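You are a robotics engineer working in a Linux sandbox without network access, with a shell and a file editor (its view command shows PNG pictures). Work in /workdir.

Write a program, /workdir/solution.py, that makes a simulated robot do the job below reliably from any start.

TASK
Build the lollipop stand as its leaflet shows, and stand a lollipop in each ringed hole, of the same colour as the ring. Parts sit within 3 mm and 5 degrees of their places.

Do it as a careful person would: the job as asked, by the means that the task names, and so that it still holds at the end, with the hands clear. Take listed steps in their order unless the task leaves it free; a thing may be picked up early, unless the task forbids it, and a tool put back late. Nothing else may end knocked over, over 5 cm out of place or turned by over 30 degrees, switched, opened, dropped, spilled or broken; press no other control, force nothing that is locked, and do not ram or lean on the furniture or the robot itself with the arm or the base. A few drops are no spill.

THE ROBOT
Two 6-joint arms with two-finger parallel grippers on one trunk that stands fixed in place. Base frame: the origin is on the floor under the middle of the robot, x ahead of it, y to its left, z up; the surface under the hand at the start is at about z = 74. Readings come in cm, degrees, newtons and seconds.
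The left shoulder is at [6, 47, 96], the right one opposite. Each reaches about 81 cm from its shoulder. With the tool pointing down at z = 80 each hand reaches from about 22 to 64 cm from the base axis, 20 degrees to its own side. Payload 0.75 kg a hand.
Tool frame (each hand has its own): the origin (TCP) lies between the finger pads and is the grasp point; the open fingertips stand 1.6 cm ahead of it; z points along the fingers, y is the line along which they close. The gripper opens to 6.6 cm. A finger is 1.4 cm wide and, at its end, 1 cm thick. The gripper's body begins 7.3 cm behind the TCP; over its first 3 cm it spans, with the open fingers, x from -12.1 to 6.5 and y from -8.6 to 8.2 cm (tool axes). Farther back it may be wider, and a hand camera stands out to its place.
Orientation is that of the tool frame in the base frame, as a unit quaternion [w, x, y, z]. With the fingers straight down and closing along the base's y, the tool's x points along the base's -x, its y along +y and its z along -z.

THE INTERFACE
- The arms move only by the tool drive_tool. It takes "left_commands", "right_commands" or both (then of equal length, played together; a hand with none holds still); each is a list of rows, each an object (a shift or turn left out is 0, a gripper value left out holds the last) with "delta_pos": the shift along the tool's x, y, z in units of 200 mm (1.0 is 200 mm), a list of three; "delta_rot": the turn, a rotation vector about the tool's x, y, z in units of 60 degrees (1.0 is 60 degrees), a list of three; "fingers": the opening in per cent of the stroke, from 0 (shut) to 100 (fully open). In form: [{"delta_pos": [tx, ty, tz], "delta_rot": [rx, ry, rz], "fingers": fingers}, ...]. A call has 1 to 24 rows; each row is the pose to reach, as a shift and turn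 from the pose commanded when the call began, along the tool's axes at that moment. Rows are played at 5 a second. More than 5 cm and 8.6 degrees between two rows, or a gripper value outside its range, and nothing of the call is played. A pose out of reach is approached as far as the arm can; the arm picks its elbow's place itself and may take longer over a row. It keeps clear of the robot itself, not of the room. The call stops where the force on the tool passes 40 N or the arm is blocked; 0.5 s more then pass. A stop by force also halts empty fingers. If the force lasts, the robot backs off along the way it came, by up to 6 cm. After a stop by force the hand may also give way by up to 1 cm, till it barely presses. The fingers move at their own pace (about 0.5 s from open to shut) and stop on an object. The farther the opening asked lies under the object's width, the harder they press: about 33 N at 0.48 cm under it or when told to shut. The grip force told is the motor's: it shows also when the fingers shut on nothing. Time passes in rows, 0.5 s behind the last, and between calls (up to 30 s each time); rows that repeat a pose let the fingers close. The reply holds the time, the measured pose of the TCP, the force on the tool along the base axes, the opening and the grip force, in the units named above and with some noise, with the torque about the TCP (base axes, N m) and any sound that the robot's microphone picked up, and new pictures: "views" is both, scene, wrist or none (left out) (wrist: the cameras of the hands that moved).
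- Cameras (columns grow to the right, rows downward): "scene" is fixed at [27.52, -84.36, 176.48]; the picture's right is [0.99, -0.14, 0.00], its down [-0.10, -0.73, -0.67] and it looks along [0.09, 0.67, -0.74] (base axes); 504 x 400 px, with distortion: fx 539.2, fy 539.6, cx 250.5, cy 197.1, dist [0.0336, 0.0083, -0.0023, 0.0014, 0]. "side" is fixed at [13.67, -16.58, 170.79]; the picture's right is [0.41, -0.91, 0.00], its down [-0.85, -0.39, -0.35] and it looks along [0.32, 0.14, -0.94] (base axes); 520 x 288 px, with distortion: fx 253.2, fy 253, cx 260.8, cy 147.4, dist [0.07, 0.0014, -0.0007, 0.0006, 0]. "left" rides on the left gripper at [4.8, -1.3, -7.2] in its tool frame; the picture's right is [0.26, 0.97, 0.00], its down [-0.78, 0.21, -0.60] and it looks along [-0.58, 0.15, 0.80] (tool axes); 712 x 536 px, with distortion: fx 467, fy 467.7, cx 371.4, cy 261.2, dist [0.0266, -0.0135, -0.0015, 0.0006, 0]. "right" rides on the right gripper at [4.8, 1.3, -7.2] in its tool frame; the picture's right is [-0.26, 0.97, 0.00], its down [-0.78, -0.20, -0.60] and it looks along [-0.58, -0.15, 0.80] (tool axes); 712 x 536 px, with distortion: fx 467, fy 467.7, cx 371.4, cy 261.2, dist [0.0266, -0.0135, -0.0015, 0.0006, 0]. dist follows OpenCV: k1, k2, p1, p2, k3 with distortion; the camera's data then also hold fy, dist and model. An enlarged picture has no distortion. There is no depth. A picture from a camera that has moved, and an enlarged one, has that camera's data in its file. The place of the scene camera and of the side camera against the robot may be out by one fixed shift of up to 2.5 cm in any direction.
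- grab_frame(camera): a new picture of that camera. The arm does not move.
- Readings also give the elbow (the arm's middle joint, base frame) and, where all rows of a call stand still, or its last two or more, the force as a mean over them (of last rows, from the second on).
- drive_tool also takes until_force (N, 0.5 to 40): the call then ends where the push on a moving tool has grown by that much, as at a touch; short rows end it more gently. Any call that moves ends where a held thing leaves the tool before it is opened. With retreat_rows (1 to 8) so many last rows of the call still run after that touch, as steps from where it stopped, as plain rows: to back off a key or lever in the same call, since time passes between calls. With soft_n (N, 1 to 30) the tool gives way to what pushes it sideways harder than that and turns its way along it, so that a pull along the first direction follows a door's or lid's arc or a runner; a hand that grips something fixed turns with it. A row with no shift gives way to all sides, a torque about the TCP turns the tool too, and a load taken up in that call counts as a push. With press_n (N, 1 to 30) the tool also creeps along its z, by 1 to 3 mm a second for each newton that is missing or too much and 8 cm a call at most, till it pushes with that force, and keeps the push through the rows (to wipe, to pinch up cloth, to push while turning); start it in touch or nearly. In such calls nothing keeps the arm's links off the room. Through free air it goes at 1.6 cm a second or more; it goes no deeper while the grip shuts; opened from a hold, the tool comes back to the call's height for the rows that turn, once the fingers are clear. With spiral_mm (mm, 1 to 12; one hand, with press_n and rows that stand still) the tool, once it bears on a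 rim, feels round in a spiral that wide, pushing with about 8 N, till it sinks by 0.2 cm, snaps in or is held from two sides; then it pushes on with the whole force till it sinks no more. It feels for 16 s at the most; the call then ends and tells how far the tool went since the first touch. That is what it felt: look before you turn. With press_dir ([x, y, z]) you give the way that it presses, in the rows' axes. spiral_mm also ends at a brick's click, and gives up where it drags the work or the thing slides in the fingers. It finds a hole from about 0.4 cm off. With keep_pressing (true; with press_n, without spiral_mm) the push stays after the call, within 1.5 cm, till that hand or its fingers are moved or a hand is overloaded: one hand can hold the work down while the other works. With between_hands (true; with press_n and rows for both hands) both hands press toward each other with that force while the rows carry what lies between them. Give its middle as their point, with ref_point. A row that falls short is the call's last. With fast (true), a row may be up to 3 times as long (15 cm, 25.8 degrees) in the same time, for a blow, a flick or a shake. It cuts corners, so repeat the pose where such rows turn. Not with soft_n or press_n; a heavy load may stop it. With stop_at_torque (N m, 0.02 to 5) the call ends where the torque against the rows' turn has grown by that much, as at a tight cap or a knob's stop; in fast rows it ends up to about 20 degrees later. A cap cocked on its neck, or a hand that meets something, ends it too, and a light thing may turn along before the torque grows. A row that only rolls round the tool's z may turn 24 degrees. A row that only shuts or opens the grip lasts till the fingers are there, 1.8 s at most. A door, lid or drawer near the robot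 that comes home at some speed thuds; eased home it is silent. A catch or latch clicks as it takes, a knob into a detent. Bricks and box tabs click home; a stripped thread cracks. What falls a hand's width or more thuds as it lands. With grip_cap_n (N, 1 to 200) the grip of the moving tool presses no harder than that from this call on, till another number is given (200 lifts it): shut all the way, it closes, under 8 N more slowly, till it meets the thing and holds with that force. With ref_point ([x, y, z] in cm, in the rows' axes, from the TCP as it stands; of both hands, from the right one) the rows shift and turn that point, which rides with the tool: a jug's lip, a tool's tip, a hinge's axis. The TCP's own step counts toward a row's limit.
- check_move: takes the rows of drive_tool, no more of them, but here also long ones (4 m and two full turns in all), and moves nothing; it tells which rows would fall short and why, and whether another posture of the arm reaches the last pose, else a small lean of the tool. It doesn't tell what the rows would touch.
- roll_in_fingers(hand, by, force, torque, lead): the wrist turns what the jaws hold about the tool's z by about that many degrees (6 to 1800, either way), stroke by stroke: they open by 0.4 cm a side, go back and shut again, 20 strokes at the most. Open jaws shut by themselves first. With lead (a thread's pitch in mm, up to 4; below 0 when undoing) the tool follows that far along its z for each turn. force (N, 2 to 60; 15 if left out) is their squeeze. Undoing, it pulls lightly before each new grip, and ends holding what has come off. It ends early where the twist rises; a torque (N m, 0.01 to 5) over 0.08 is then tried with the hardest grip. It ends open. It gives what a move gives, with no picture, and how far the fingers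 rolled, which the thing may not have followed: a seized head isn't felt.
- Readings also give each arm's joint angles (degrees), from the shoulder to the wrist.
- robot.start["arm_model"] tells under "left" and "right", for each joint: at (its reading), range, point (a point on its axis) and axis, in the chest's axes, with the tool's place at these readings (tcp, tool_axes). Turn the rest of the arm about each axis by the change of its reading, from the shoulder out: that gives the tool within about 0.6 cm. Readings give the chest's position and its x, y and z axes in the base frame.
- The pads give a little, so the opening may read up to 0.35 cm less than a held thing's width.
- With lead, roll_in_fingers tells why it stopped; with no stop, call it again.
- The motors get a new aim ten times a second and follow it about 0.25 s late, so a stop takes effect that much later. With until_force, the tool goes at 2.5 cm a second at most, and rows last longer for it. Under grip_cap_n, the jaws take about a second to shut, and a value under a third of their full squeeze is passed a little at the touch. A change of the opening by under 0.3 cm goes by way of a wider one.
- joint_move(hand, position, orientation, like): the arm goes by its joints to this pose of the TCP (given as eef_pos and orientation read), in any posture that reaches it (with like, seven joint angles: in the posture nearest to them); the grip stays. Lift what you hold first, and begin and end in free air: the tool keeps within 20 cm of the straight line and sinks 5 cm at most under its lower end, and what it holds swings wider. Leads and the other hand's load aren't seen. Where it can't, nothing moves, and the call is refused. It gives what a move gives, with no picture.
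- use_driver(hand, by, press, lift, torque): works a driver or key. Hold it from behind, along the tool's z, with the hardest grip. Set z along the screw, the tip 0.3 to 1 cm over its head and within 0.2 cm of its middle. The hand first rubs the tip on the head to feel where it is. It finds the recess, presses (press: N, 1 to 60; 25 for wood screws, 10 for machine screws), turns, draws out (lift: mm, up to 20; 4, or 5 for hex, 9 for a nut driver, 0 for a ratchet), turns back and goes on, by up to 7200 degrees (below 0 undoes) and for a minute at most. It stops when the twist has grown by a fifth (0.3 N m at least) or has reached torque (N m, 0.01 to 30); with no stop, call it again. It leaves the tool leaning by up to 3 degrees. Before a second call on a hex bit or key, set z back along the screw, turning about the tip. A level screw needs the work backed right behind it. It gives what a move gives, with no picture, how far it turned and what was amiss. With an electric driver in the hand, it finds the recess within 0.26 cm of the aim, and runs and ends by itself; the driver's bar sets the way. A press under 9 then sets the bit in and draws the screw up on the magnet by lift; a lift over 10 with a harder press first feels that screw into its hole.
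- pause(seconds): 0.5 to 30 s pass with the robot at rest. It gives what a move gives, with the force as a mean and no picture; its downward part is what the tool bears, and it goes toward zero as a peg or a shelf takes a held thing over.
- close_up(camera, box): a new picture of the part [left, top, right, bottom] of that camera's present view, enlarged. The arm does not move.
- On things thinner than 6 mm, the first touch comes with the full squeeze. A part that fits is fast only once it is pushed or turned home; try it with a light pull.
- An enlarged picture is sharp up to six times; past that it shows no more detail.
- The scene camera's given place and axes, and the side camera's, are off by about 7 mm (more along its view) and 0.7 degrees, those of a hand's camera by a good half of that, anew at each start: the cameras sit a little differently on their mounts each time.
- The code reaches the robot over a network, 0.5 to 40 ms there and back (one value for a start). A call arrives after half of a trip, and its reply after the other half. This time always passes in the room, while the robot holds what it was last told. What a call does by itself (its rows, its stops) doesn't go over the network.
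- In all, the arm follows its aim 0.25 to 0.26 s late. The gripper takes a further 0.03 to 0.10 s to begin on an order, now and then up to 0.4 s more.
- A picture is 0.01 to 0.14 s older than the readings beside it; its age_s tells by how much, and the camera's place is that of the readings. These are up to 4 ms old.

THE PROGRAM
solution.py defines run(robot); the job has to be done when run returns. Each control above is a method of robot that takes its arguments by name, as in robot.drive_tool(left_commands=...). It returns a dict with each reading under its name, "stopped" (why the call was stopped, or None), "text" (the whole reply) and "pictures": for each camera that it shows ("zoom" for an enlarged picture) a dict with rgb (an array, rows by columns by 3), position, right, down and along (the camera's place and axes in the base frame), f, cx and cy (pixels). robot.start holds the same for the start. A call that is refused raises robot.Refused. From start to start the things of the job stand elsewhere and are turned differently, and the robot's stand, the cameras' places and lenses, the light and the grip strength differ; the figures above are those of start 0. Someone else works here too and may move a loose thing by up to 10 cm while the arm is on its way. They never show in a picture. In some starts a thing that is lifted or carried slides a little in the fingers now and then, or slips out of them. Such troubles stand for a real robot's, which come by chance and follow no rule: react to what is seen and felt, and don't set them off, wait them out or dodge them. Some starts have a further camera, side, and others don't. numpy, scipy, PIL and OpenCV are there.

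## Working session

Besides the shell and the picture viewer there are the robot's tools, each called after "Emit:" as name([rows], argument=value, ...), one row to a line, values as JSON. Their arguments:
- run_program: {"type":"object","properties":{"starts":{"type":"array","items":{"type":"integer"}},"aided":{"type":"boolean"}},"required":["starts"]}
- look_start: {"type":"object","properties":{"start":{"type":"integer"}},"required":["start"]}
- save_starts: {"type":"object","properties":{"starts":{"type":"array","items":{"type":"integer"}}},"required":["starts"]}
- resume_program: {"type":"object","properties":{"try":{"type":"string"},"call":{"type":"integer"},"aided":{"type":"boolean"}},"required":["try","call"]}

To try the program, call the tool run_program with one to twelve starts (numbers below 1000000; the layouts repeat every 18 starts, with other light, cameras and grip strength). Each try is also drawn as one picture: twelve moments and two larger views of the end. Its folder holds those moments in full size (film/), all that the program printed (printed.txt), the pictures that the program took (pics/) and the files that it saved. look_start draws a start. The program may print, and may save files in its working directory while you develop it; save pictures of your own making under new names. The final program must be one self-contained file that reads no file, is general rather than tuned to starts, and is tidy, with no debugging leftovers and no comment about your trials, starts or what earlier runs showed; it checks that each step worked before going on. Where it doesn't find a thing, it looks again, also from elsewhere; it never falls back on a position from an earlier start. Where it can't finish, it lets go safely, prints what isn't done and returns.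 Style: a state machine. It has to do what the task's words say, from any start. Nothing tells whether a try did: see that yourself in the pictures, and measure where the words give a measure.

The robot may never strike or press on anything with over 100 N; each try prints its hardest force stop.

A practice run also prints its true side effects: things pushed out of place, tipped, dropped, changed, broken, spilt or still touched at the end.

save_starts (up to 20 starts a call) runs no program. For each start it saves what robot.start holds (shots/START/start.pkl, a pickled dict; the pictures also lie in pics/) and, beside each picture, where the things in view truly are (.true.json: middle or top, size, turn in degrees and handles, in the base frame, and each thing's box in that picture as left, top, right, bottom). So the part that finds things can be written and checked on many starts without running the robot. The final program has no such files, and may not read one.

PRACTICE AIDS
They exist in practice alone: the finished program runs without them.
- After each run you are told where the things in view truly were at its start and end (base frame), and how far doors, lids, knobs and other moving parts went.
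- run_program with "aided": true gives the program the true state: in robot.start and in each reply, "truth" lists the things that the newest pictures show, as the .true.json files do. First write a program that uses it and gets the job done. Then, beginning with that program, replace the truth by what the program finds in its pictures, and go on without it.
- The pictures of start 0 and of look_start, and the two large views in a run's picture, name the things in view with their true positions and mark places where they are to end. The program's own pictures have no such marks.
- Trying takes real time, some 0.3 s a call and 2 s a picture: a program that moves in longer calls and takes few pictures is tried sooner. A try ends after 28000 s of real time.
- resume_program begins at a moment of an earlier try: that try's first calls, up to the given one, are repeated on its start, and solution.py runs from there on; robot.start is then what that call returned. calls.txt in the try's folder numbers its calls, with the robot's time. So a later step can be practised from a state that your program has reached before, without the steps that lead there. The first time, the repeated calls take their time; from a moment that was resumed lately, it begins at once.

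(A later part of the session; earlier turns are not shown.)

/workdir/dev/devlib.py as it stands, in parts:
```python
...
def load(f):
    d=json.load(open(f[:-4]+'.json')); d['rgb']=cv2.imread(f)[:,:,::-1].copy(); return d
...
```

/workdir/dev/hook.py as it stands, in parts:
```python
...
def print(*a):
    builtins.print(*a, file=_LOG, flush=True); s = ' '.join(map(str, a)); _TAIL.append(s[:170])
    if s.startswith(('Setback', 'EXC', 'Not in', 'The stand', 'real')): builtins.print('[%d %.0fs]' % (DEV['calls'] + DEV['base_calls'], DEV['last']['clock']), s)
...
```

Emit:
run_program(starts=[55,57,62,70])

```text
start 55: the program ran to its end; ended at 575 s after 220 calls; force stops 0; side effects: lo purple is still touched; lo purple does not stay where it was left; picture: runs/021_start55/film.png
truly, at the start (base frame, cm): stand post middle [36.7, -20.5, 79.5], turned -76.0 degrees; stand post middle [38.4, -27.3, 79.5], turned -76.0 degrees; stand shelf middle [35.2, -0.7, 74.9], turned -89.0 degrees; lollipop sign middle [46.5, -21.7, 80.7], turned -76.0 degrees; purple lollipop middle [57.9, -11.2, 74.9], turned -27.0 degrees; blue lollipop middle [38.0, 32.1, 74.9], turned -123.0 degrees; pink lollipop middle [49.8, 33.7, 74.9], turned -108.0 degrees; red lollipop middle [64.0, 30.8, 74.9], turned -22.0 degrees; yellow lollipop middle [55.3, 13.6, 74.9], turned 75.0 degrees; green lollipop middle [32.4, 14.5, 74.9], turned -135.0 degrees; orange lollipop middle [32.8, 22.9, 76.0], turned -88.0 degrees; brown lollipop middle [43.4, 19.7, 78.8], turned -129.0 degrees; parts holder middle [41.9, -22.8, 75.0], turned -76.0 degrees; lollipop holder middle [46.8, 23.0, 75.0], turned -90.0 degrees; stand base middle [46.8, 1.5, 75.3], turned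 -90.0 degrees; green toffee middle [38.5, -37.5, 75.2], turned -89.0 degrees
truly, at the end (base frame, cm): stand post middle [50.3, 10.1, 80.1], turned 14.0 degrees; stand post middle [50.3, -7.1, 80.1], turned 124.0 degrees; stand shelf middle [50.3, 1.5, 84.5], turned -90.0 degrees; lollipop sign middle [52.1, 1.4, 90.1], turned -90.0 degrees; purple lollipop middle [48.5, 3.9, 92.1], turned 99.0 degrees; blue lollipop middle [49.8, 1.5, 88.4], turned 91.0 degrees; pink lollipop middle [49.7, -3.3, 88.4], turned 62.0 degrees; red lollipop middle [64.0, 30.8, 74.9], turned -22.0 degrees; yellow lollipop middle [60.3, 38.0, 74.9], turned -8.0 degrees; green lollipop middle [32.4, 14.5, 74.9], turned -135.0 degrees; orange lollipop middle [32.8, 22.9, 76.0], turned -88.0 degrees; stand base middle [46.8, 1.5, 75.3], turned -90.0 degrees; brown lollipop middle [43.4, 19.7, 78.8], turned -129.0 degrees; lollipop holder middle [46.8, 23.0, 75.0], turned -90.0 degrees; lollipop leaflet middle [73.2, -4.8, 87.3], turned -91.0 degrees; folded orange t-shirt middle [47.0, 49.5, 77.1], turned -89.0 degrees
[210 554s] Setback: the shelf is not where it was.
[220 575s] Setback: the tip of the purple lollipop is not to be seen.
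filled 6
[220 575s] real 729 s, cpu 101 s

start 57: the program ran to its end; ended at 692 s after 267 calls; force stops 0; side effects: lo red is still touched; picture: runs/021_start57/film.png
truly, at the start (base frame, cm): stand post middle [44.5, -22.8, 79.5], turned -105.0 degrees; stand post middle [42.7, -29.5, 79.5], turned -105.0 degrees; stand shelf middle [29.3, -3.5, 74.9], turned -90.0 degrees; lollipop sign middle [52.5, -28.5, 80.7], turned -105.0 degrees; purple lollipop middle [51.9, 8.7, 74.9], turned -78.0 degrees; blue lollipop middle [28.5, 11.7, 74.9], turned 60.0 degrees; pink lollipop middle [47.4, 25.9, 74.9], turned 111.0 degrees; red lollipop middle [38.4, 21.3, 78.8], turned -176.0 degrees; yellow lollipop middle [37.9, 26.6, 74.9], turned -96.0 degrees; green lollipop middle [54.3, 0.6, 74.9], turned -53.0 degrees; orange lollipop middle [30.3, -22.4, 74.9], turned 117.0 degrees; brown lollipop middle [38.4, 14.7, 78.8], turned -129.0 degrees; stand base middle [41.8, -3.5, 75.3], turned -90.0 degrees; parts holder middle [47.9, -27.3, 75.0], turned -105.0 degrees; lollipop holder middle [41.8, 18.0, 75.0], turned -90.0 degrees; lollipop leaflet middle [68.2, -3.5, 87.3], turned -90.0 degrees
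truly, at the end (base frame, cm): stand post middle [45.3, -12.1, 80.1], turned 133.0 degrees; stand post middle [45.3, 5.1, 80.1], turned -15.0 degrees; stand shelf middle [45.3, -3.5, 84.5], turned -90.0 degrees; lollipop sign middle [47.2, -3.6, 90.1], turned -90.0 degrees; purple lollipop middle [44.4, 1.4, 88.4], turned -163.0 degrees; blue lollipop middle [44.2, -3.5, 88.4], turned 91.0 degrees; pink lollipop middle [44.7, -8.2, 88.4], turned 76.0 degrees; red lollipop middle [38.4, 21.2, 85.5], turned -176.0 degrees; yellow lollipop middle [38.2, -1.1, 79.2], turned 48.0 degrees; green lollipop middle [38.2, -6.1, 79.2], turned 46.0 degrees; orange lollipop middle [38.3, -11.0, 79.2], turned 51.0 degrees; brown lollipop middle [38.2, 14.8, 78.8], turned -129.0 degrees; lollipop holder middle [41.6, 18.1, 75.0], turned -90.0 degrees; folded orange t-shirt middle [42.0, 44.5, 77.1], turned -89.0 degrees; folded orange t-shirt middle [42.3, 44.9, 75.0], turned -91.0 degrees; stand base middle [41.8, -3.5, 75.3], turned -90.0 degrees
[264 684s] Setback: the left arm has no clear way.
[267 692s] Setback: the base is not where it was.
filled 10
[267 692s] real 790 s, cpu 105 s

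start 62: the program ran to its end; ended at 451 s after 168 calls; force stops 0; side effects: lo pink is still touched; picture: runs/021_start62/film.png
truly, at the start (base frame, cm): stand post middle [36.4, -28.6, 79.5], turned -89.0 degrees; stand post middle [36.6, -35.5, 79.5], turned -89.0 degrees; stand shelf middle [33.6, -5.4, 74.9], turned -93.0 degrees; lollipop sign middle [45.8, -31.9, 80.7], turned -89.0 degrees; purple lollipop middle [55.2, -27.9, 74.9], turned -127.0 degrees; blue lollipop middle [62.8, 19.4, 74.9], turned 166.0 degrees; pink lollipop middle [58.3, 1.0, 74.9], turned -14.0 degrees; red lollipop middle [33.0, 16.2, 74.9], turned -28.0 degrees; yellow lollipop middle [32.6, 24.1, 74.9], turned 141.0 degrees; green lollipop middle [39.2, 23.9, 74.9], turned 121.0 degrees; orange lollipop middle [55.9, 26.2, 74.9], turned -5.0 degrees; brown lollipop middle [43.4, 9.7, 78.8], turned -129.0 degrees; lollipop holder middle [46.8, 13.0, 75.0], turned -90.0 degrees; parts holder middle [41.0, -32.0, 75.0], turned -89.0 degrees; stand base middle [46.8, -8.5, 75.3], turned -90.0 degrees; folded orange t-shirt middle [47.0, 39.5, 77.1], turned -89.0 degrees
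truly, at the end (base frame, cm): stand post middle [50.3, 0.1, 80.1], turned -108.0 degrees; stand post middle [50.3, -17.1, 80.1], turned -47.0 degrees; stand shelf middle [50.3, -8.4, 84.5], turned -90.0 degrees; lollipop sign middle [52.1, -8.5, 90.1], turned -90.0 degrees; purple lollipop middle [55.2, -27.9, 74.9], turned -127.0 degrees; blue lollipop middle [62.8, 19.4, 74.9], turned 166.0 degrees; pink lollipop middle [48.7, -14.6, 91.4], turned 93.0 degrees; red lollipop middle [33.0, 16.2, 74.9], turned -28.0 degrees; yellow lollipop middle [32.6, 24.1, 74.9], turned 141.0 degrees; green lollipop middle [39.2, 23.9, 74.9], turned 121.0 degrees; orange lollipop middle [55.9, 26.2, 74.9], turned -5.0 degrees; stand base middle [46.8, -8.5, 75.3], turned -90.0 degrees; parts holder middle [40.7, -31.8, 75.0], turned -89.0 degrees; lollipop leaflet middle [73.2, -8.5, 87.3], turned -90.0 degrees; brown lollipop middle [43.4, 9.7, 78.8], turned -129.0 degrees; folded orange t-shirt middle [47.0, 39.5, 77.1], turned -89.0 degrees
[134 360s] Setback: the sign is not in its seat.
[168 451s] Setback: the tip of the pink lollipop is not to be seen.
filled 4
[168 451s] real 605 s, cpu 90 s

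start 70: the program ran to its end; ended at 440 s after 170 calls; force stops 0; side effects: lo pink is still touched; picture: runs/021_start70/film.png
truly, at the start (base frame, cm): stand post middle [42.9, -26.9, 79.5], turned -98.0 degrees; stand post middle [41.9, -33.9, 79.5], turned -98.0 degrees; stand shelf middle [32.8, -11.0, 74.9], turned -96.0 degrees; lollipop sign middle [51.5, -31.7, 80.7], turned -98.0 degrees; purple lollipop middle [59.2, -6.9, 75.0], turned -90.0 degrees; blue lollipop middle [31.3, 21.3, 74.9], turned -45.0 degrees; pink lollipop middle [45.3, 24.4, 74.9], turned -160.0 degrees; red lollipop middle [31.4, 7.2, 74.9], turned -33.0 degrees; yellow lollipop middle [52.6, 24.2, 74.9], turned -146.0 degrees; green lollipop middle [58.7, -16.2, 74.9], turned 162.0 degrees; orange lollipop middle [66.0, 22.7, 74.9], turned -142.0 degrees; brown lollipop middle [43.4, 9.7, 78.8], turned -129.0 degrees; lollipop holder middle [46.8, 13.0, 75.0], turned -90.0 degrees; folded orange t-shirt middle [47.0, 39.5, 77.1], turned -89.0 degrees; stand base middle [46.8, -8.5, 75.3], turned -90.0 degrees; folded orange t-shirt middle [47.3, 40.0, 75.0], turned -91.0 degrees
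truly, at the end (base frame, cm): stand post middle [50.3, 0.1, 80.1], turned -16.0 degrees; stand post middle [50.3, -17.1, 80.1], turned 1.0 degrees; stand shelf middle [50.3, -8.5, 84.5], turned -90.0 degrees; lollipop sign middle [52.2, -8.4, 90.1], turned -90.0 degrees; purple lollipop middle [33.3, -30.5, 74.9], turned -171.0 degrees; blue lollipop middle [31.3, 21.3, 74.9], turned -45.0 degrees; pink lollipop middle [49.4, -14.7, 90.9], turned 69.0 degrees; red lollipop middle [31.4, 7.2, 74.9], turned -33.0 degrees; yellow lollipop middle [52.6, 24.2, 74.9], turned -146.0 degrees; green lollipop middle [60.7, -42.4, 74.9], turned -161.0 degrees; orange lollipop middle [66.0, 22.7, 74.9], turned -142.0 degrees; stand base middle [46.8, -8.5, 75.3], turned -90.0 degrees; parts holder middle [46.3, -30.7, 75.0], turned -99.0 degrees; lollipop leaflet middle [73.2, -8.5, 87.3], turned -90.0 degrees; purple toffee middle [37.0, -53.0, 75.2], turned 172.0 degrees; green toffee middle [38.5, -47.5, 75.2], turned -89.0 degrees
[170 440s] Setback: a pose is out of the reach of the left arm.
[170 440s] Setback: a pose is out of the reach of the left arm.
filled 4
[170 440s] real 600 s, cpu 77 s
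```

```bash
cd /workdir; tail -n 75 runs/021_start55/log.txt | cut -c1-220
```

```text
[173 470s] line_up 
     fit54 pink lollipop turn [0.2 0.1 0. ] move [-0.01 -0.01  0.03] head 25/30 stick 28/32 tip 6/6
     fit55 shelf turn [-0. -0. -0.] move [-0.06 -0.01  0.05] pink 33/36 rim 10/18
     tip at [0.14 0.9  0.  ] beside [ 0.17  0.88 -0.  ] pitch 73.6 [ 0.32 -0.02  0.58]
     hover off [-0.02  0.19  1.89] turn [-0.2  0.2  0.2] F [1.0, 0.1, 1.5] dq [-0.31  0.23  0.39  0.24 -0.27 -0.17] gap 2.5
     hover off [-0.03  0.04  1.95] turn [ 0.2 -0.1  0. ] F [0.4, 1.6, 0.7] dq [-0.23  0.07  0.51  0.18 -0.43 -0.35] gap 2.5
[176 476s] insert 
     entry off [0.02 0.04 1.27] turn [-0.1 -0.1 -0.2] F [0.5, 0.3, 1.7] dq [-0.31  0.47  0.18 -0.05 -0.19 -0.21] gap 2.5
     half off [-0.03  0.01  0.84] turn [ 0.1 -0.  -0.4] F [-0.1, 1.2, 0.8] dq [-0.28  0.37  0.09 -0.17 -0.07 -0.16] gap 2.5
     push 0 off [-0.01 -0.02  0.39] turn [ 0.1 -0.  -0.4] F [0.6, -0.1, 0.8] dq [-0.29  0.34  0.24 -0.08 -0.06 -0.3 ] gap 2.5
     seen [-0.02 -0.02  0.37]
[180 481s] release 
[182 485s] check 
     fit56 shelf turn [-0. -0.  0.] move [0.03 0.   0.07] pink 33/36 rim 20/28
     fit57 pink lollipop turn [ 3.7 -0.5 -0. ] move [0.15 0.44 0.11] head 38/48 stick 22/38 tip 0/6
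     home? pink lollipop [0.02 0.07 0.12] 3.7845293619150953
[182 485s] choose 
[182 485s] approach ('blue lollipop', 'left', 0.6, 'seat', 'h0')
     fit58 blue lollipop turn [3.9 6.3 0.1] move [ 0.02 -0.08  0.  ] head 21/26 stick 40/40 tip 5/6
[185 494s] grasp 
     miss [-0.01 -0.01  0.2 ] F [0.3, 0.1, 2.0]
     gap 2.59
     fit59 blue lollipop turn [-2.8 -5.6 -0.1] move [ 0.05 -0.01  0.04] head 20/30 stick 34/36 tip 6/6
[189 501s] carry 
[191 511s] line_up 
     fit60 blue lollipop turn [ 0.1 -0.1 -0. ] move [0.02 0.   0.03] head 17/30 stick 35/36 tip 6/6
     fit61 shelf turn [-0.  -0.  -0.1] move [-0.02 -0.07  0.03] blue 33/36 rim 9/19
     tip at [0.15 0.87 0.  ] beside [ 0.01  0.9  -0.  ] pitch 83.1 [ 0.07 -0.    0.72]
     hover off [0.06 0.09 2.06] turn [-0.2  0.1 -0.1] F [0.4, -0.6, 0.8] dq [-0.43  0.3   0.45  0.21  0.41 -0.32] gap 2.59
[193 515s] insert 
     entry off [0.08 0.05 0.92] turn [ 0.6  0.1 -0.1] F [-1.8, 2.4, 1.5] dq [-0.49  0.07  0.19  0.21  0.52 -0.97] gap 2.59
     half off [0.11 0.04 0.75] turn [ 0.3 -0.1 -0. ] F [0.1, -0.6, 0.8] dq [-0.49  0.11  0.21  0.13  0.38 -0.74] gap 2.59
     push 0 off [0.06 0.05 0.38] turn [ 0.3 -0.1 -0.1] F [-1.7, 1.7, 1.6] dq [-0.45  0.29  0.09  0.19  0.36 -0.82] gap 2.59
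     seen [0.06 0.04 0.37]
[197 520s] release 
[199 523s] check 
     fit62 shelf turn [-0. -0.  0.] move [0.04 0.03 0.09] blue 35/36 pink 9/9 rim 13/26
     fit63 blue lollipop turn [ 0.7 -2.7 -0. ] move [0.36 0.09 0.08] head 31/42 stick 32/40 tip 4/6
     home? blue lollipop [0.08 0.02 0.09] 2.7675900394853405
[199 523s] choose 
[199 523s] approach ('purple lollipop', 'right', 1.0, 'seat', 'h0')
     fit64 purple lollipop turn [-17.6   0.2  -0. ] move [-0.11  0.54 -0.02] head 34/43 stick 3/26 tip 0/6
[203 536s] grasp 
     miss [ 0.05 -0.04  0.06] F [-5.5, -1.8, 1.9]
     gap 2.5
     fit65 purple lollipop turn [ 2.5 23.7 -0.3] move [ 0.06 -0.04 -0.1 ] head 17/26 stick 3/4 tip 1/1
[207 542s] carry 
[209 552s] line_up 
     fit66 purple lollipop turn [-5.7  0.1 -0. ] move [ 0.04 -0.   -0.11] head 20/26 stick 1/2 tip 3/6
     fit67 shelf turn [-0.   0.   0.1] move [ 0.1  -0.   -0.01] purple 14/27 rim 8/15
Setback: the shelf is not where it was.
[210 554s] recover 
[211 556s] regain 
     fit68 base turn [-0.  -0.  -0.1] move [-0.01  0.02  0.02] green 36/36 orange 36/36 red 36/36 rim 93/128 yellow 36/36
     fit69 base turn [-0.   0.1  0.1] move [-0.   -0.02 -0.07] green 36/36 orange 36/36 red 36/36 rim 87/108 yellow 36/36
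     fit70 base turn [ 0.  -0.   0.2] move [ 0.15  0.03 -0.  ] green 72/72 orange 72/72 red 72/72 rim 185/236 yellow 72/72
     fit71 purple lollipop turn [ 3.  -4.1 -0. ] move [-0.   -0.02  0.04] head 18/26 stick 5/14 tip 5/6
[215 565s] carry 
[216 566s] line_up 
     fit72 purple lollipop turn [-4.2  0.2 -0. ] move [ 0.01  0.01 -0.04] head 21/25 stick 5/10 tip 4/6
     fit73 shelf turn [ 0.   0.  -0.1] move [ 0.   -0.09 -0.  ] purple 18/31 rim 7/13
     tip at [-0.09 -0.31  0.  ] beside [ 0.14 -0.89  0.  ] pitch 53.2 [ 0.11 -0.05  0.45]
     fit74 purple lollipop turn [ 4.5 -2.  -0. ] move [0.   0.01 0.01] head 18/26 stick 6/14 tip 1/6
     fit75 shelf turn [-0.  -0.   0.3] move [-0.01  0.02 -0.01] purple 27/36 rim 8/15
     tip at [ 0.27 -1.68  0.  ] beside [ 0.14 -0.89  0.  ] pitch 55.2 [ 0.11 -0.04  0.46]
     fit76 purple lollipop turn [-4.2 -1.4 -0. ] move [-0.02 -0.01  0.05] head 18/24 stick 8/16 tip 4/6
     fit77 shelf turn [ 0.  -0.  -0.3] move [-0.02 -0.01 -0.  ] purple 21/29 rim 8/14
     tip at [-0.1  -0.31  0.  ] beside [ 0.15 -0.89 -0.  ] pitch 56.6 [ 0.09 -0.06  0.5 ]
     fit78 purple lollipop turn [ 5.7  2.9 -0. ] move [ 0.01  0.   -0.  ] head 20/26 stick 9/10 tip 0/2
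     fit79 shelf turn [-0.  -0.  -0.3] move [-0.04  0.04 -0.01] purple 30/36 rim 8/15
     tip at [ 0.67 -1.41  0.  ] beside [ 0.14 -0.89  0.  ] pitch 53.7 [ 0.1  -0.05  0.5 ]
Setback: the tip of the purple lollipop is not to be seen.
[220 575s] recover 
[220 575s] finish 
real 729 s, cpu 101 s
```

```bash
cd /workdir; tail -n 22 runs/021_start57/log.txt | cut -c1-220; echo; tail -n 12 runs/021_start70/log.txt | cut -c1-220; cat dev/fv.py
```

```text
[254 651s] approach ('red lollipop', 'left', 1.1, 'seat', 'h0')
     fit84 red lollipop turn [-6.3 -5.3  0. ] move [0.04 0.04 0.07] head 36/48 stick 20/24 tip 3/6
[257 665s] choose 
[257 665s] approach ('red lollipop', 'left', 7.7, array([61.6 , 29.97]), 'h0')
     fit85 red lollipop turn [-14.5  15.4  -0.2] move [ 0.07  0.03 -0.03] head 29/45 tip 4/6
[260 678s] grasp 
     miss [-0.01 -0.08  0.03] F [0.5, -0.4, 0.9]
     gap 2.55
[264 684s] carry 
Setback: the left arm has no clear way.
[264 684s] recover 
[265 688s] regain 
     fit86 base turn [-2.4 -7.  -0.7] move [-0.21 -0.62  0.8 ] green 15/36 orange 6/36 red 0/36 rim 41/128 yellow 15/36
     fit87 base turn [-1.7  1.8 -1.6] move [ 0.03  2.28 -2.45] green 6/36 orange 6/36 red 0/36 rim 44/128 yellow 7/36
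     fit88 base turn [-5.4  2.4 -0.4] move [-0.03 -0.18 -0.81] green 12/36 orange 35/36 red 0/36 rim 46/128 yellow 1/36
     fit89 base turn [-1.1  1.4  0. ] move [-0.02  0.64 -1.67] green 9/36 orange 35/36 red 0/36 rim 44/128 yellow 7/36
     fit90 base turn [-1.9 -3.3 -1. ] move [ 0.19  0.73 -0.67] green 14/36 orange 4/36 red 0/36 rim 56/128 yellow 13/36
     fit91 base turn [-1.8  2.2  0.4] move [-0.06  0.53 -1.19] green 10/36 orange 31/36 red 0/36 rim 39/128 yellow 5/36
Setback: the base is not where it was.
[267 692s] recover 
[267 692s] finish 
real 790 s, cpu 105 s

[165 432s] insert 
     entry off [ 0.13 -0.44  2.25] turn [-1.3 -0.4 -0.1] F [-1.9, 3.2, 1.1] dq [-0.33 -0.68  1.61  1.34  0.3  -2.22] gap 2.55
     half off [ 0.12 -0.4   1.94] turn [-1.2 -0.4  0. ] F [-0.5, 4.2, 1.4] dq [-0.32 -0.66  1.5   1.32  0.2  -2.21] gap 2.55
     push 0 off [ 0.14 -0.42  1.57] turn [-1.4 -0.6  0. ] F [-1.1, 2.1, 1.4] dq [-0.31 -0.56  1.41  1.09  0.16 -1.93] gap 2.55
     push 0 off [-0.3  -0.92  1.5 ] turn [-1.6 -0.8 -0.6] F [1.1, -2.2, 1.5] dq [ 0.13 -1.05  2.02  0.66  0.31 -1.6 ] gap 2.55
     seen [-0.11 -1.32  2.61]
Setback: a pose is out of the reach of the left arm.
[170 440s] recover 
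Setback: a pose is out of the reach of the left arm.
[170 440s] recover 
[170 440s] finish 
real 600 s, cpu 77 s
"""fv.py COLS WIDTH run:index[,index..][:z] ...  shows fits (z = crop to the part)"""
from devlib import *
def part_of(f):
    k=f['kind']; return Lollipop(f['name'].split()[0]) if k=='Lollipop' else globals()[k](f['name'])
def show(run,idx,zoom):
    F=pickle.load(open(f'/workdir/runs/{run}/fits.pkl','rb')); V={d['id']:d for d in run_views(run)}; out=[]
    for i in idx:
        f=F[i]
        for vid,at in f['views']:
            v=open_view(V[vid]); v.at=at; same=[g for g in F if any(x[0]==vid for x in g['views'])]; sc=2 if zoom else 1
            im=None
            for g in same:
                v.at=[x[1] for x in g['views'] if x[0]==vid][0]; im=draw(v,part_of(g).outline,g['pose'],im,scale=sc)
            if zoom:
                P=part_of(f); uv=v.project(apply(f['pose'],np.vstack([e.points for e in P.outline((inv(f['pose'])@v.at)[:3,3])])))
                lo=np.clip(uv.min(0)-40,0,[712,536]); hi=np.clip(uv.max(0)+40,0,[712,536]); im=im[int(lo[1])*sc:int(hi[1])*sc,int(lo[0])*sc:int(hi[0])*sc].copy()
            cv2.putText(im,f"{i%len(F)} c{f['call']} {f['state']}",(4,18),0,0.7,(0,255,255),2); out.append(im)
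    return out
if __name__=='__main__':
    if len(sys.argv)==2:
        for i,f in enumerate(pickle.load(open(f'/workdir/runs/{sys.argv[1]}/fits.pkl','rb'))): print(i,f['call'],f['state'],f['name'],end='; ')
        sys.exit()
    ims=[]
    for a in sys.argv[3:]:
        p=a.split(':'); ims+=show(p[0],[int(x) for x in p[1].split(',')],len(p)>2)
    mont(ims,'/workdir/v/m.png',int(sys.argv[1]),int(sys.argv[2]))
```

```bash
cd /workdir/dev; rm -f ../v/m.png; python3 fv.py 3 620 021_start55:64,65,66,72,74,78
```

```text
(no output)
```

View /workdir/v/m.png

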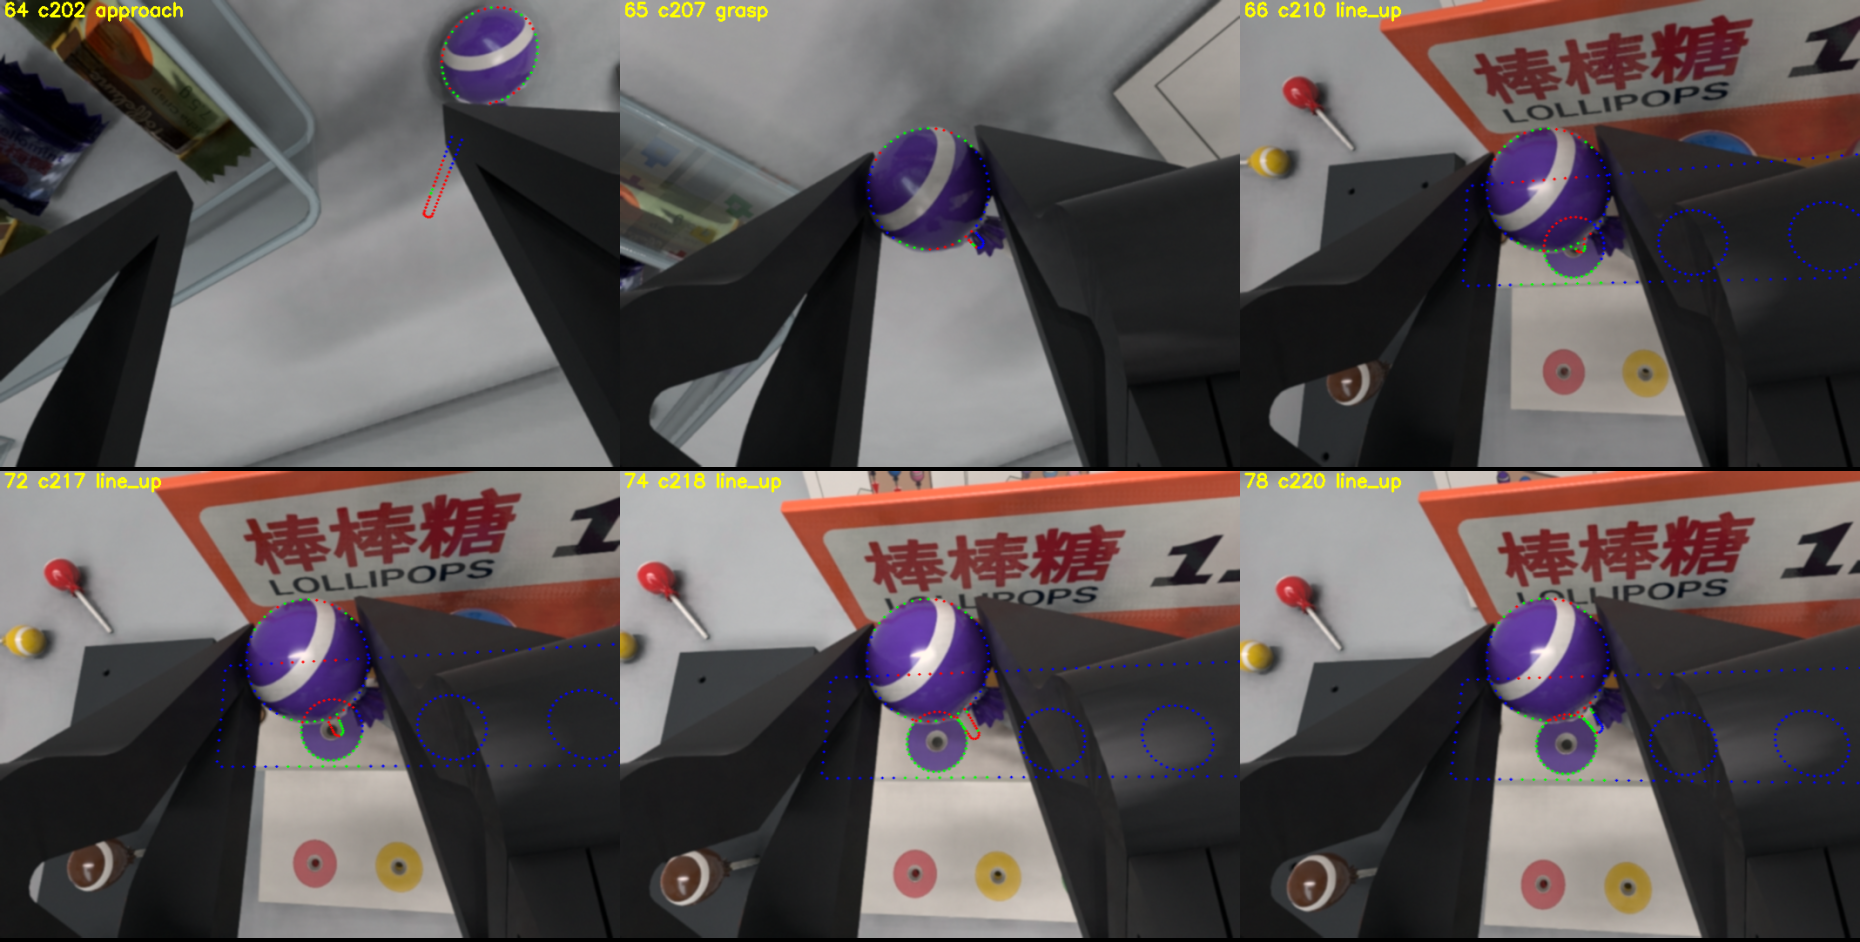

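```bash
cd /workdir; grep -n "" runs/021_start62/log.txt | sed -n '/sign.*seat/,$p' | cut -c1-200 | tail -n 62
```

```text
104:[112 311s] approach ('sign', 'right', 0.7, 'seat', 'h0')
105:     fit34 sign turn [ 0.3  1.1 -0.3] move [-0.06  0.01 -0.09] foot 24/24 side 46/46 tab 2/28 top 16/16
106:[116 325s] grasp 
107:     miss [-0.   -0.09 -0.09] F [0.8, 0.1, 0.3]
108:     gap 0.22
109:     fit35 sign turn [ 0.2 -2.2 -0.2] move [ 0.09  0.29 -0.1 ] foot 8/12 side 4/11 tab 7/7 top 8/8
110:[121 333s] carry 
111:[122 337s] line_up 
112:     fit36 sign turn [ 0.3  0.1 -0. ] move [ 0.04 -0.02  0.03] foot 0/12 side 2/11 tab 2/7 top 8/8
113:     fit37 shelf turn [-0.   0.   0.1] move [ 0.08 -0.03  0.06] blue 36/36 pink 36/36 purple 36/36 rim 62/100
114:     fit38 shelf turn [-0.1 -0.   0. ] move [-0.02  0.02  0.01] blue 36/36 pink 36/36 purple 36/36 rim 61/87
115:     fit39 sign turn [-0.5  0.2  0.4] move [ 0.07  0.09 -0.03] foot 45/48 side 105/120 tab 49/56 top 52/80
116:     hover off [ 0.03 -0.06  1.94  0.06 -0.06  1.91] turn [-0.3  0.2 -0.3] F [0.3, 0.5, 1.2] dq [-0.36  0.19  0.44  0.29 -0.18 -0.62] gap 0.22
117:[126 353s] insert 
118:     entry off [ 0.16 -0.02  1.14  0.16 -0.02  1.11] turn [-0.3 -0.  -0. ] F [0.5, 0.3, 0.6] dq [-0.36 -0.12  1.28  0.59 -0.65 -0.91] gap 0.22
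119:     half off [ 0.13 -0.02  0.43  0.15 -0.02  0.41] turn [-0.2  0.1 -0.2] F [-0.4, 1.3, 1.3] dq [-0.32 -0.13  1.01  0.44 -0.43 -0.88] gap 0.22
120:     push 1 off [ 0.27 -0.01  0.02  0.29 -0.01  0.04] turn [ 0.2 -0.1 -0.3] F [2.7, 2.0, 4.5] dq [-0.14  0.19  0.78 -0.1   0.01 -0.4 ] gap 0.22
121:     fit40 shelf turn [ 0.   0.1 -0.4] move [0.34 0.01 0.05] blue 36/36 pink 36/36 purple 36/36 rim 36/88
122:     fit41 sign turn [0.1 1.1 0.1] move [-0.1  -0.   -0.18] foot 24/24 side 59/60 tab 1/28 top 24/40
123:     seen [-0.12 -0.04 -0.15 -0.16 -0.04 -0.12]
124:[131 357s] release 
125:[133 360s] check 
126:     fit42 shelf turn [0. 0. 0.] move [-0.05 -0.03  0.03] blue 3/28 purple 4/36 rim 3/32
127:     fit43 shelf turn [-0.  -0.   0.5] move [-0.33  0.01  0.03] blue 36/36 pink 36/36 purple 36/36 rim 51/88
128:     fit44 sign turn [0.5 4.1 2.5] move [-0.29 -0.05  0.06] foot 31/36 side 62/63 tab 8/42 top 46/51
129:     home? sign [-0.18 -0.04  0.04 -0.44 -0.05  0.09] 4.109340310329873
130:Setback: the sign is not in its seat.
131:[134 360s] recover 
132:[136 363s] survey 
133:     home? sign [0.06 0.01 0.29 0.05 0.01 0.39] 2.827590131615514
134:[154 401s] find_parts 
135:    pink [ 57.1 -38.6  75.4]; blue [63.7 22.2 75.4]; purple [ 53.  -26.2  75.4]; orange [55.8 23.3 75.4]; green [41.8 25.4 75.4]; yellow [34.6 26.3 75.3]; red [31.7 13.5 75.3]; brown [43.3  9.7 81
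136:[154 401s] choose 
137:[154 401s] approach ('pink lollipop', 'right', 0.5, 'seat', 'h0')
138:     fit45 pink lollipop turn [-1.3  1.6  0. ] move [ 0.07 -0.06  0.14] head 27/42 stick 40/40 tip 6/6
139:[158 426s] grasp 
140:     miss [0.06 0.02 0.01] F [-0.2, -0.1, 1.5]
141:     gap 2.6
142:     fit46 pink lollipop turn [ 1.1 -0.2  0. ] move [-0.05 -0.01 -0.06] head 19/24 stick 19/22 tip 3/3
143:[162 432s] carry 
144:[164 442s] line_up 
145:     fit47 pink lollipop turn [-0.2 -0.6 -0. ] move [-0.02 -0.    0.11] head 21/24 stick 23/23 tip 3/3
146:     fit48 shelf turn [-0.  -0.   0.1] move [-0.06  0.07  0.03] pink 22/24 rim 9/16
147:     tip at [-0.09 -0.57  0.  ] beside [ 0.  -0.9 -0. ] pitch 74.1 [-0.07 -0.02  0.7 ]
148:     fit49 pink lollipop turn [ 0.1 -0.1  0. ] move [-0.02 -0.01  0.03] head 20/24 stick 23/23 tip 3/3
149:     fit50 shelf turn [-0. -0.  0.] move [0.02 0.01 0.02] pink 24/26 rim 8/16
150:     tip at [ 0.1  -0.86  0.  ] beside [ 0.01 -0.9  -0.  ] pitch 74.2 [-0.09 -0.03  0.72]
151:     fit51 pink lollipop turn [ 0.  -0.2  0. ] move [-0.02 -0.01  0.04] head 20/24 stick 25/25 tip 3/3
152:     fit52 shelf turn [-0. -0. -0.] move [-0.01 -0.03  0.02] pink 24/27 rim 8/16
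153:     tip at [ 0.08 -0.88  0.  ] beside [ 0.01 -0.9  -0.  ] pitch 74.4 [-0.1  -0.03  0.76]
154:     fit53 pink lollipop turn [ 0.  -0.1  0. ] move [-0.02 -0.    0.04] head 20/24 stick 23/24 tip 3/3
155:     fit54 shelf turn [-0.  -0.  -0.1] move [0.   0.   0.03] pink 24/27 rim 9/16
156:     tip at [-0.03 -0.9   0.  ] beside [ 0.01 -0.9  -0.  ] pitch 74.5 [-0.12 -0.04  0.8 ]
157:Setback: the tip of the pink lollipop is not to be seen.
158:[168 451s] recover 
159:[168 451s] finish 
160:real 605 s, cpu 90 s
```

```bash
cd /workdir; tail -n 34 runs/021_start70/log.txt | cut -c1-220 | head -24
```

```text
[149 405s] insert 
     entry off [ 0.16 -0.39  1.96] turn [-1.  -0.4  0.1] F [-2.0, 4.9, 2.1] dq [-0.35 -1.    1.98  1.55  0.22 -2.46] gap 2.55
     half off [ 0.16 -0.38  1.92] turn [-1.  -0.4  0.1] F [-1.6, 3.7, 1.4] dq [-0.36 -0.71  1.85  1.71  0.24 -2.68] gap 2.55
     push 0 off [ 0.19 -0.43  1.5 ] turn [-1.  -0.6  0. ] F [-2.6, 5.0, 3.6] dq [-0.35 -0.83  2.08  1.51  0.26 -2.74] gap 2.55
     push 0 off [-0.01 -0.65  1.5 ] turn [-1.4 -1.2 -0.5] F [1.8, -4.9, 2.4] dq [-0.15 -0.73  1.34 -0.26  0.27 -0.86] gap 2.55
     seen [ 0.09 -1.02  2.19]
[155 414s] line_up 
     fit52 pink lollipop turn [ 0.  -0.1 -0. ] move [-0.01  0.    0.02] head 25/29 stick 34/36 tip 6/6
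     fit53 shelf turn [-0.  -0.  -0.1] move [0.01 0.03 0.02] pink 33/36 rim 12/20
     tip at [0.25 0.89 0.  ] beside [ 0.31  0.84 -0.  ] pitch 83.5 [ 0.18 -0.01  0.5 ]
     hover off [ 0.03 -0.07  2.03] turn [-0.3 -0.1  0.2] F [0.4, -0.4, 0.7] dq [-0.39 -0.5   1.53  0.37  0.18 -0.79] gap 2.55
[157 418s] insert 
     entry off [ 0.14 -0.28  1.8 ] turn [-0.7 -0.1  0.1] F [-2.8, 4.8, 1.7] dq [-0.4  -0.72  1.5   1.45  0.25 -2.03] gap 2.55
     half off [ 0.19 -0.33  1.9 ] turn [-0.9 -0.5  0.2] F [-0.2, 2.9, 0.9] dq [-0.39 -0.58  1.66  1.17  0.16 -1.95] gap 2.55
     push 0 off [ 0.24 -0.33  1.46] turn [-0.7 -0.7  0.2] F [-2.8, 6.4, 3.1] dq [-0.38 -0.78  2.08  1.28  0.06 -2.44] gap 2.55
     push 0 off [-0.17 -0.69  1.31] turn [-1.2 -0.8 -0.3] F [0.2, 1.8, 1.3] dq [-0.03 -0.83  1.74  0.51  0.21 -1.25] gap 2.55
     seen [-0.03 -0.96  2.05]
[163 428s] line_up 
     fit54 pink lollipop turn [ 0.  -0.2 -0. ] move [-0.01  0.    0.01] head 24/29 stick 32/36 tip 6/6
     fit55 shelf turn [-0.  -0.   0.3] move [-0.01 -0.04  0.04] pink 32/36 rim 13/21
     tip at [0.3  0.95 0.  ] beside [ 0.31  0.84 -0.  ] pitch 83.7 [ 0.18 -0.01  0.51]
     hover off [-0.04  0.02  1.68] turn [ 0.5 -0.   0.1] F [-0.8, 3.5, 1.1] dq [-0.33 -0.71  1.6   0.73  0.13 -1.65] gap 2.55
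[165 432s] insert 
     entry off [ 0.13 -0.44  2.25] turn [-1.3 -0.4 -0.1] F [-1.9, 3.2, 1.1] dq [-0.33 -0.68  1.61  1.34  0.3  -2.22] gap 2.55
```

```bash
cd /workdir/dev; sed -n '/pink.*seat/,$p' ../runs/021_start70/log.txt | head -16 | cut -c1-200; rm -f ../v/m.png; python3 fv.py 3 620 021_start70:48,50,52 021_start62:47,53,44
```

```text
[137 376s] approach ('pink lollipop', 'left', 4.1, 'seat', 'h0')
     fit46 pink lollipop turn [2.  3.2 0. ] move [ 0.04 -0.07  0.07] head 20/26 stick 40/40 tip 6/6
[140 384s] grasp 
     miss [-0.02 -0.01  0.02] F [0.2, 0.4, 0.6]
     gap 2.55
     fit47 pink lollipop turn [-1.1 -2.4 -0. ] move [ 0.13 -0.02 -0.09] head 21/28 stick 36/36 tip 6/6
[144 390s] carry 
[146 398s] line_up 
     fit48 pink lollipop turn [0.4 1.9 0. ] move [ 0.06 -0.   -0.08] head 23/29 stick 29/36 tip 5/6
     fit49 shelf turn [-0.  -0.  -0.2] move [-0.03 -0.07  0.05] pink 30/36 rim 11/20
     tip at [0.64 1.06 0.  ] beside [ 0.31  0.85 -0.  ] pitch 81.8 [ 0.19 -0.02  0.48]
     fit50 pink lollipop turn [-0.5 -1.6 -0. ] move [0. 0. 0.] head 23/29 stick 32/36 tip 6/6
     fit51 shelf turn [-0.  -0.  -0.2] move [-0.01  0.02  0.03] pink 32/36 rim 12/20
     tip at [0.42 0.91 0.  ] beside [ 0.31  0.85 -0.  ] pitch 83.4 [ 0.19 -0.02  0.49]
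     hover off [-0.12  0.02  1.87] turn [ 0.5  0.1 -0. ] F [-0.2, -1.6, 2.1] dq [-0.35 -0.49  1.56  0.77  0.21 -1.58] gap 2.55
[149 405s] insert 
```

View /workdir/v/m.png

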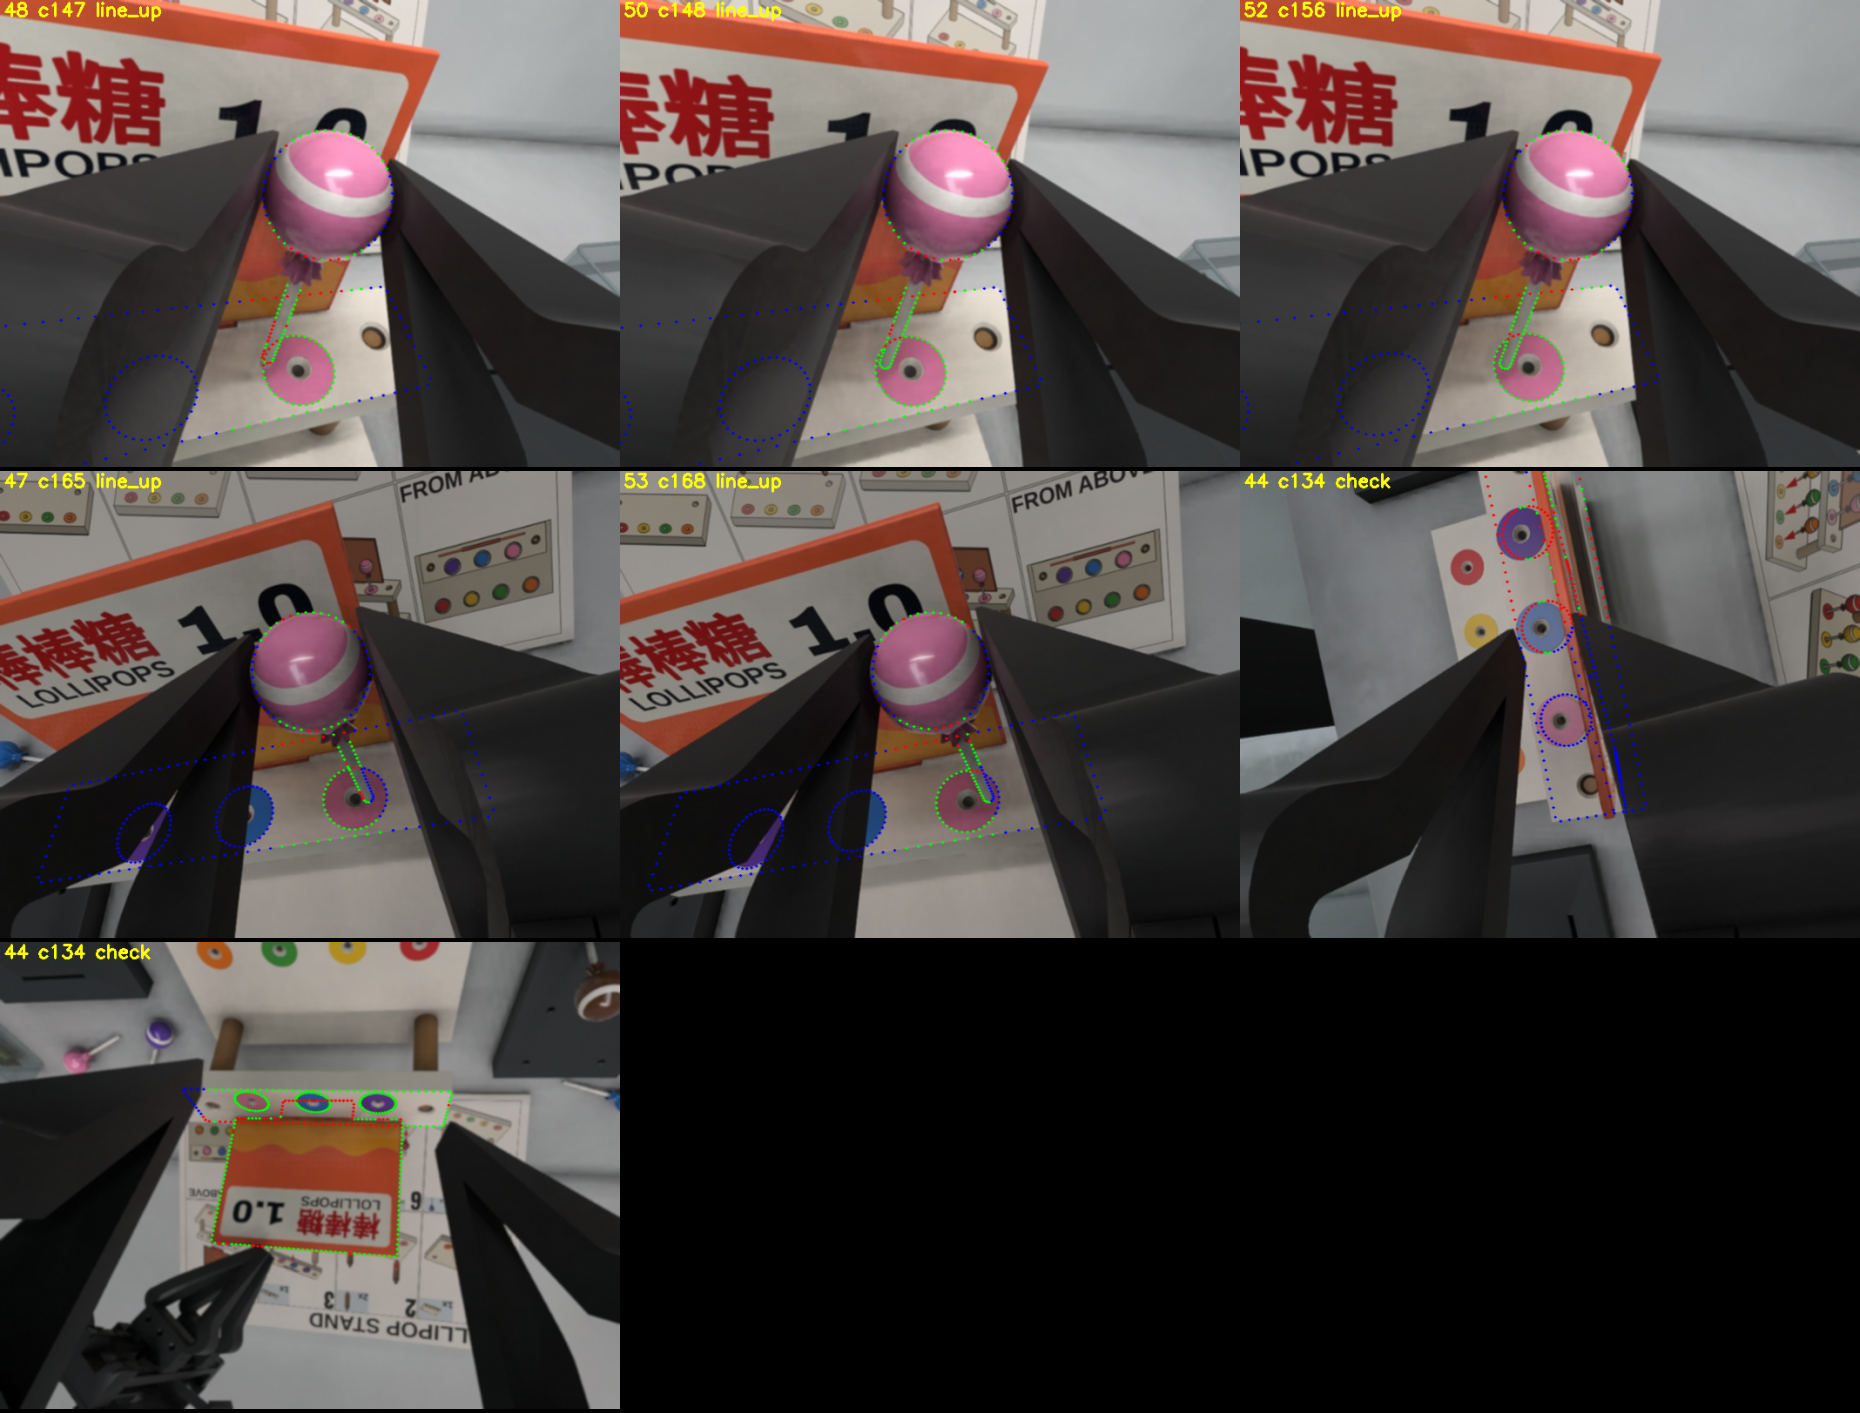

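```bash
cd /workdir/dev; cat t27.py; cat > t52.py <<'E'
from t27 import *
import sys
r='021_start70'
S=pickle.load(open(f'/workdir/runs/{r}/states.pkl','rb')); L=pickle.load(open(f'/workdir/runs/{r}/log.pkl','rb'))
print([(k,n) for k,n,_ in S if k>140])
for c,name,kw,rep in L:
    if 146<=c<=158 and 'cmd' in rep:
        print(c,len(kw.get('left_commands',[])),rep['cmd'][1],rep['cmd'][1]-rep['cmd'][2],rep['left_wrist_force'],rep['left_torque'],[k for k in rep if not k.startswith(('left','right','chest','clock','cmd','stopped'))])
E
python3 t52.py
```

```text
from devlib import *
import zlib,io
class U(pickle.Unpickler):
    def persistent_load(s,p): return globals()[p[1]] if p[0]=='class' else None
def state(run,call,name=None):
    S=[s for s in pickle.load(open(f'/workdir/runs/{run}/states.pkl','rb')) if s[0]==call and name in (None,s[1])][0]
    return U(io.BytesIO(zlib.decompress(S[2]))).load()[0]
if __name__=='__main__':
  for call in (164,193):
    j=state('017_start8',call); m=j.move; a=m.arm; w=j.other(a)
    c,r=a.spheres(a.read,load=NO_LOAD); print(call,a.name,a.read,w.read,'tool',a.tool[:3,3],a.tool[:3,2],a.tool[:3,1],'w',w.tool[:3,3],w.tool[:3,2])
    g=w.solid().distance(c)-r; print(' watcher',g.min(),np.argmin(g),c[np.argmin(g)])
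    for p in j.bench.parts:
        if p.pose is not None:
            g=np.min([s.distance(c)-r for s in p.solids()],0)
            if g.min()<3: print(' ',p.name,g.min().round(2),hand_spheres(a.gap)[np.argmin(g)] if np.argmin(g)<len(hand_spheres(1)) else 'link')
[(144, 'carry'), (146, 'line_up'), (149, 'insert'), (155, 'line_up'), (157, 'insert'), (163, 'line_up'), (165, 'insert'), (170, 'recover'), (170, 'recover'), (170, 'finish')]
146 10 [-65.15  64.02  37.72  93.28  45.85  79.67] [ 0.03 -0.54  1.01  0.62  0.04 -1.09] [-1.9, 4.9, 1.7] [0.01, -0.03, 0.04] []
147 7 [-65.19  60.87  47.91  99.75  46.61  70.82] [-0.42 -0.26  1.14  0.51  0.32 -1.01] [0.8, 0.8, 1.4] [0.01, 0.02, -0.08] []
148 7 [-65.23  60.45  47.09  96.    45.69  74.47] [-0.51 -0.49  1.71  0.36  0.31 -0.92] [0.9, -0.2, 1.3] [0.02, 0.05, -0.07] []
149 7 [-65.55  65.67  39.41  95.39  45.86  76.2 ] [-0.35 -0.49  1.56  0.77  0.21 -1.58] [-0.2, -1.6, 2.1] [0.07, 0.03, 0.03] []
150 7 [-65.47  66.61  37.4   96.57  45.87  74.43] [-0.35 -1.    1.98  1.55  0.22 -2.46] [-2.0, 4.9, 2.1] [0.04, 0.01, 0.0] []
151 2 [-65.47  66.9   37.35  96.81  45.89  74.1 ] [-0.36 -0.71  1.85  1.71  0.24 -2.68] [-1.6, 3.7, 1.4] [0.02, 0.05, -0.05] []
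152 2 [-65.47  67.43  37.23  97.23  45.94  73.52] [-0.35 -0.83  2.08  1.51  0.26 -2.74] [-2.6, 5.0, 3.6] [0.06, 0.06, -0.01] []
153 14 [-65.47  67.43  37.23  97.23  45.94  73.52] [-0.15 -0.73  1.34 -0.26  0.27 -0.86] [1.8, -4.9, 2.4] [0.02, 0.0, 0.01] []
154 2 [-65.71  67.7   35.49  98.16  45.9   72.99] [-0.4  -0.79  1.09  0.68  0.49 -1.28] [-1.3, 3.8, 1.3] [0.04, 0.04, 0.01] []
155 3 [-65.31  66.87  34.64  96.51  45.28  75.73] [ 0.07 -1.87  2.84  1.78 -0.07 -2.24] [-2.3, 4.2, 0.6] [-0.05, -0.03, 0.04] []
156 8 [-65.28  60.16  48.63  99.52  46.03  70.38] [-0.46  0.09  0.57  0.25  0.51 -0.68] [-0.6, -0.6, 0.5] [0.05, 0.01, 0.0] []
157 7 [-65.49  65.7   39.39  95.91  45.87  75.61] [-0.39 -0.5   1.53  0.37  0.18 -0.79] [0.4, -0.4, 0.7] [0.02, 0.02, -0.04] []
158 7 [-65.46  66.42  38.02  96.85  45.79  74.37] [-0.4  -0.72  1.5   1.45  0.25 -2.03] [-2.8, 4.8, 1.7] [0.03, 0.04, -0.02] []
```

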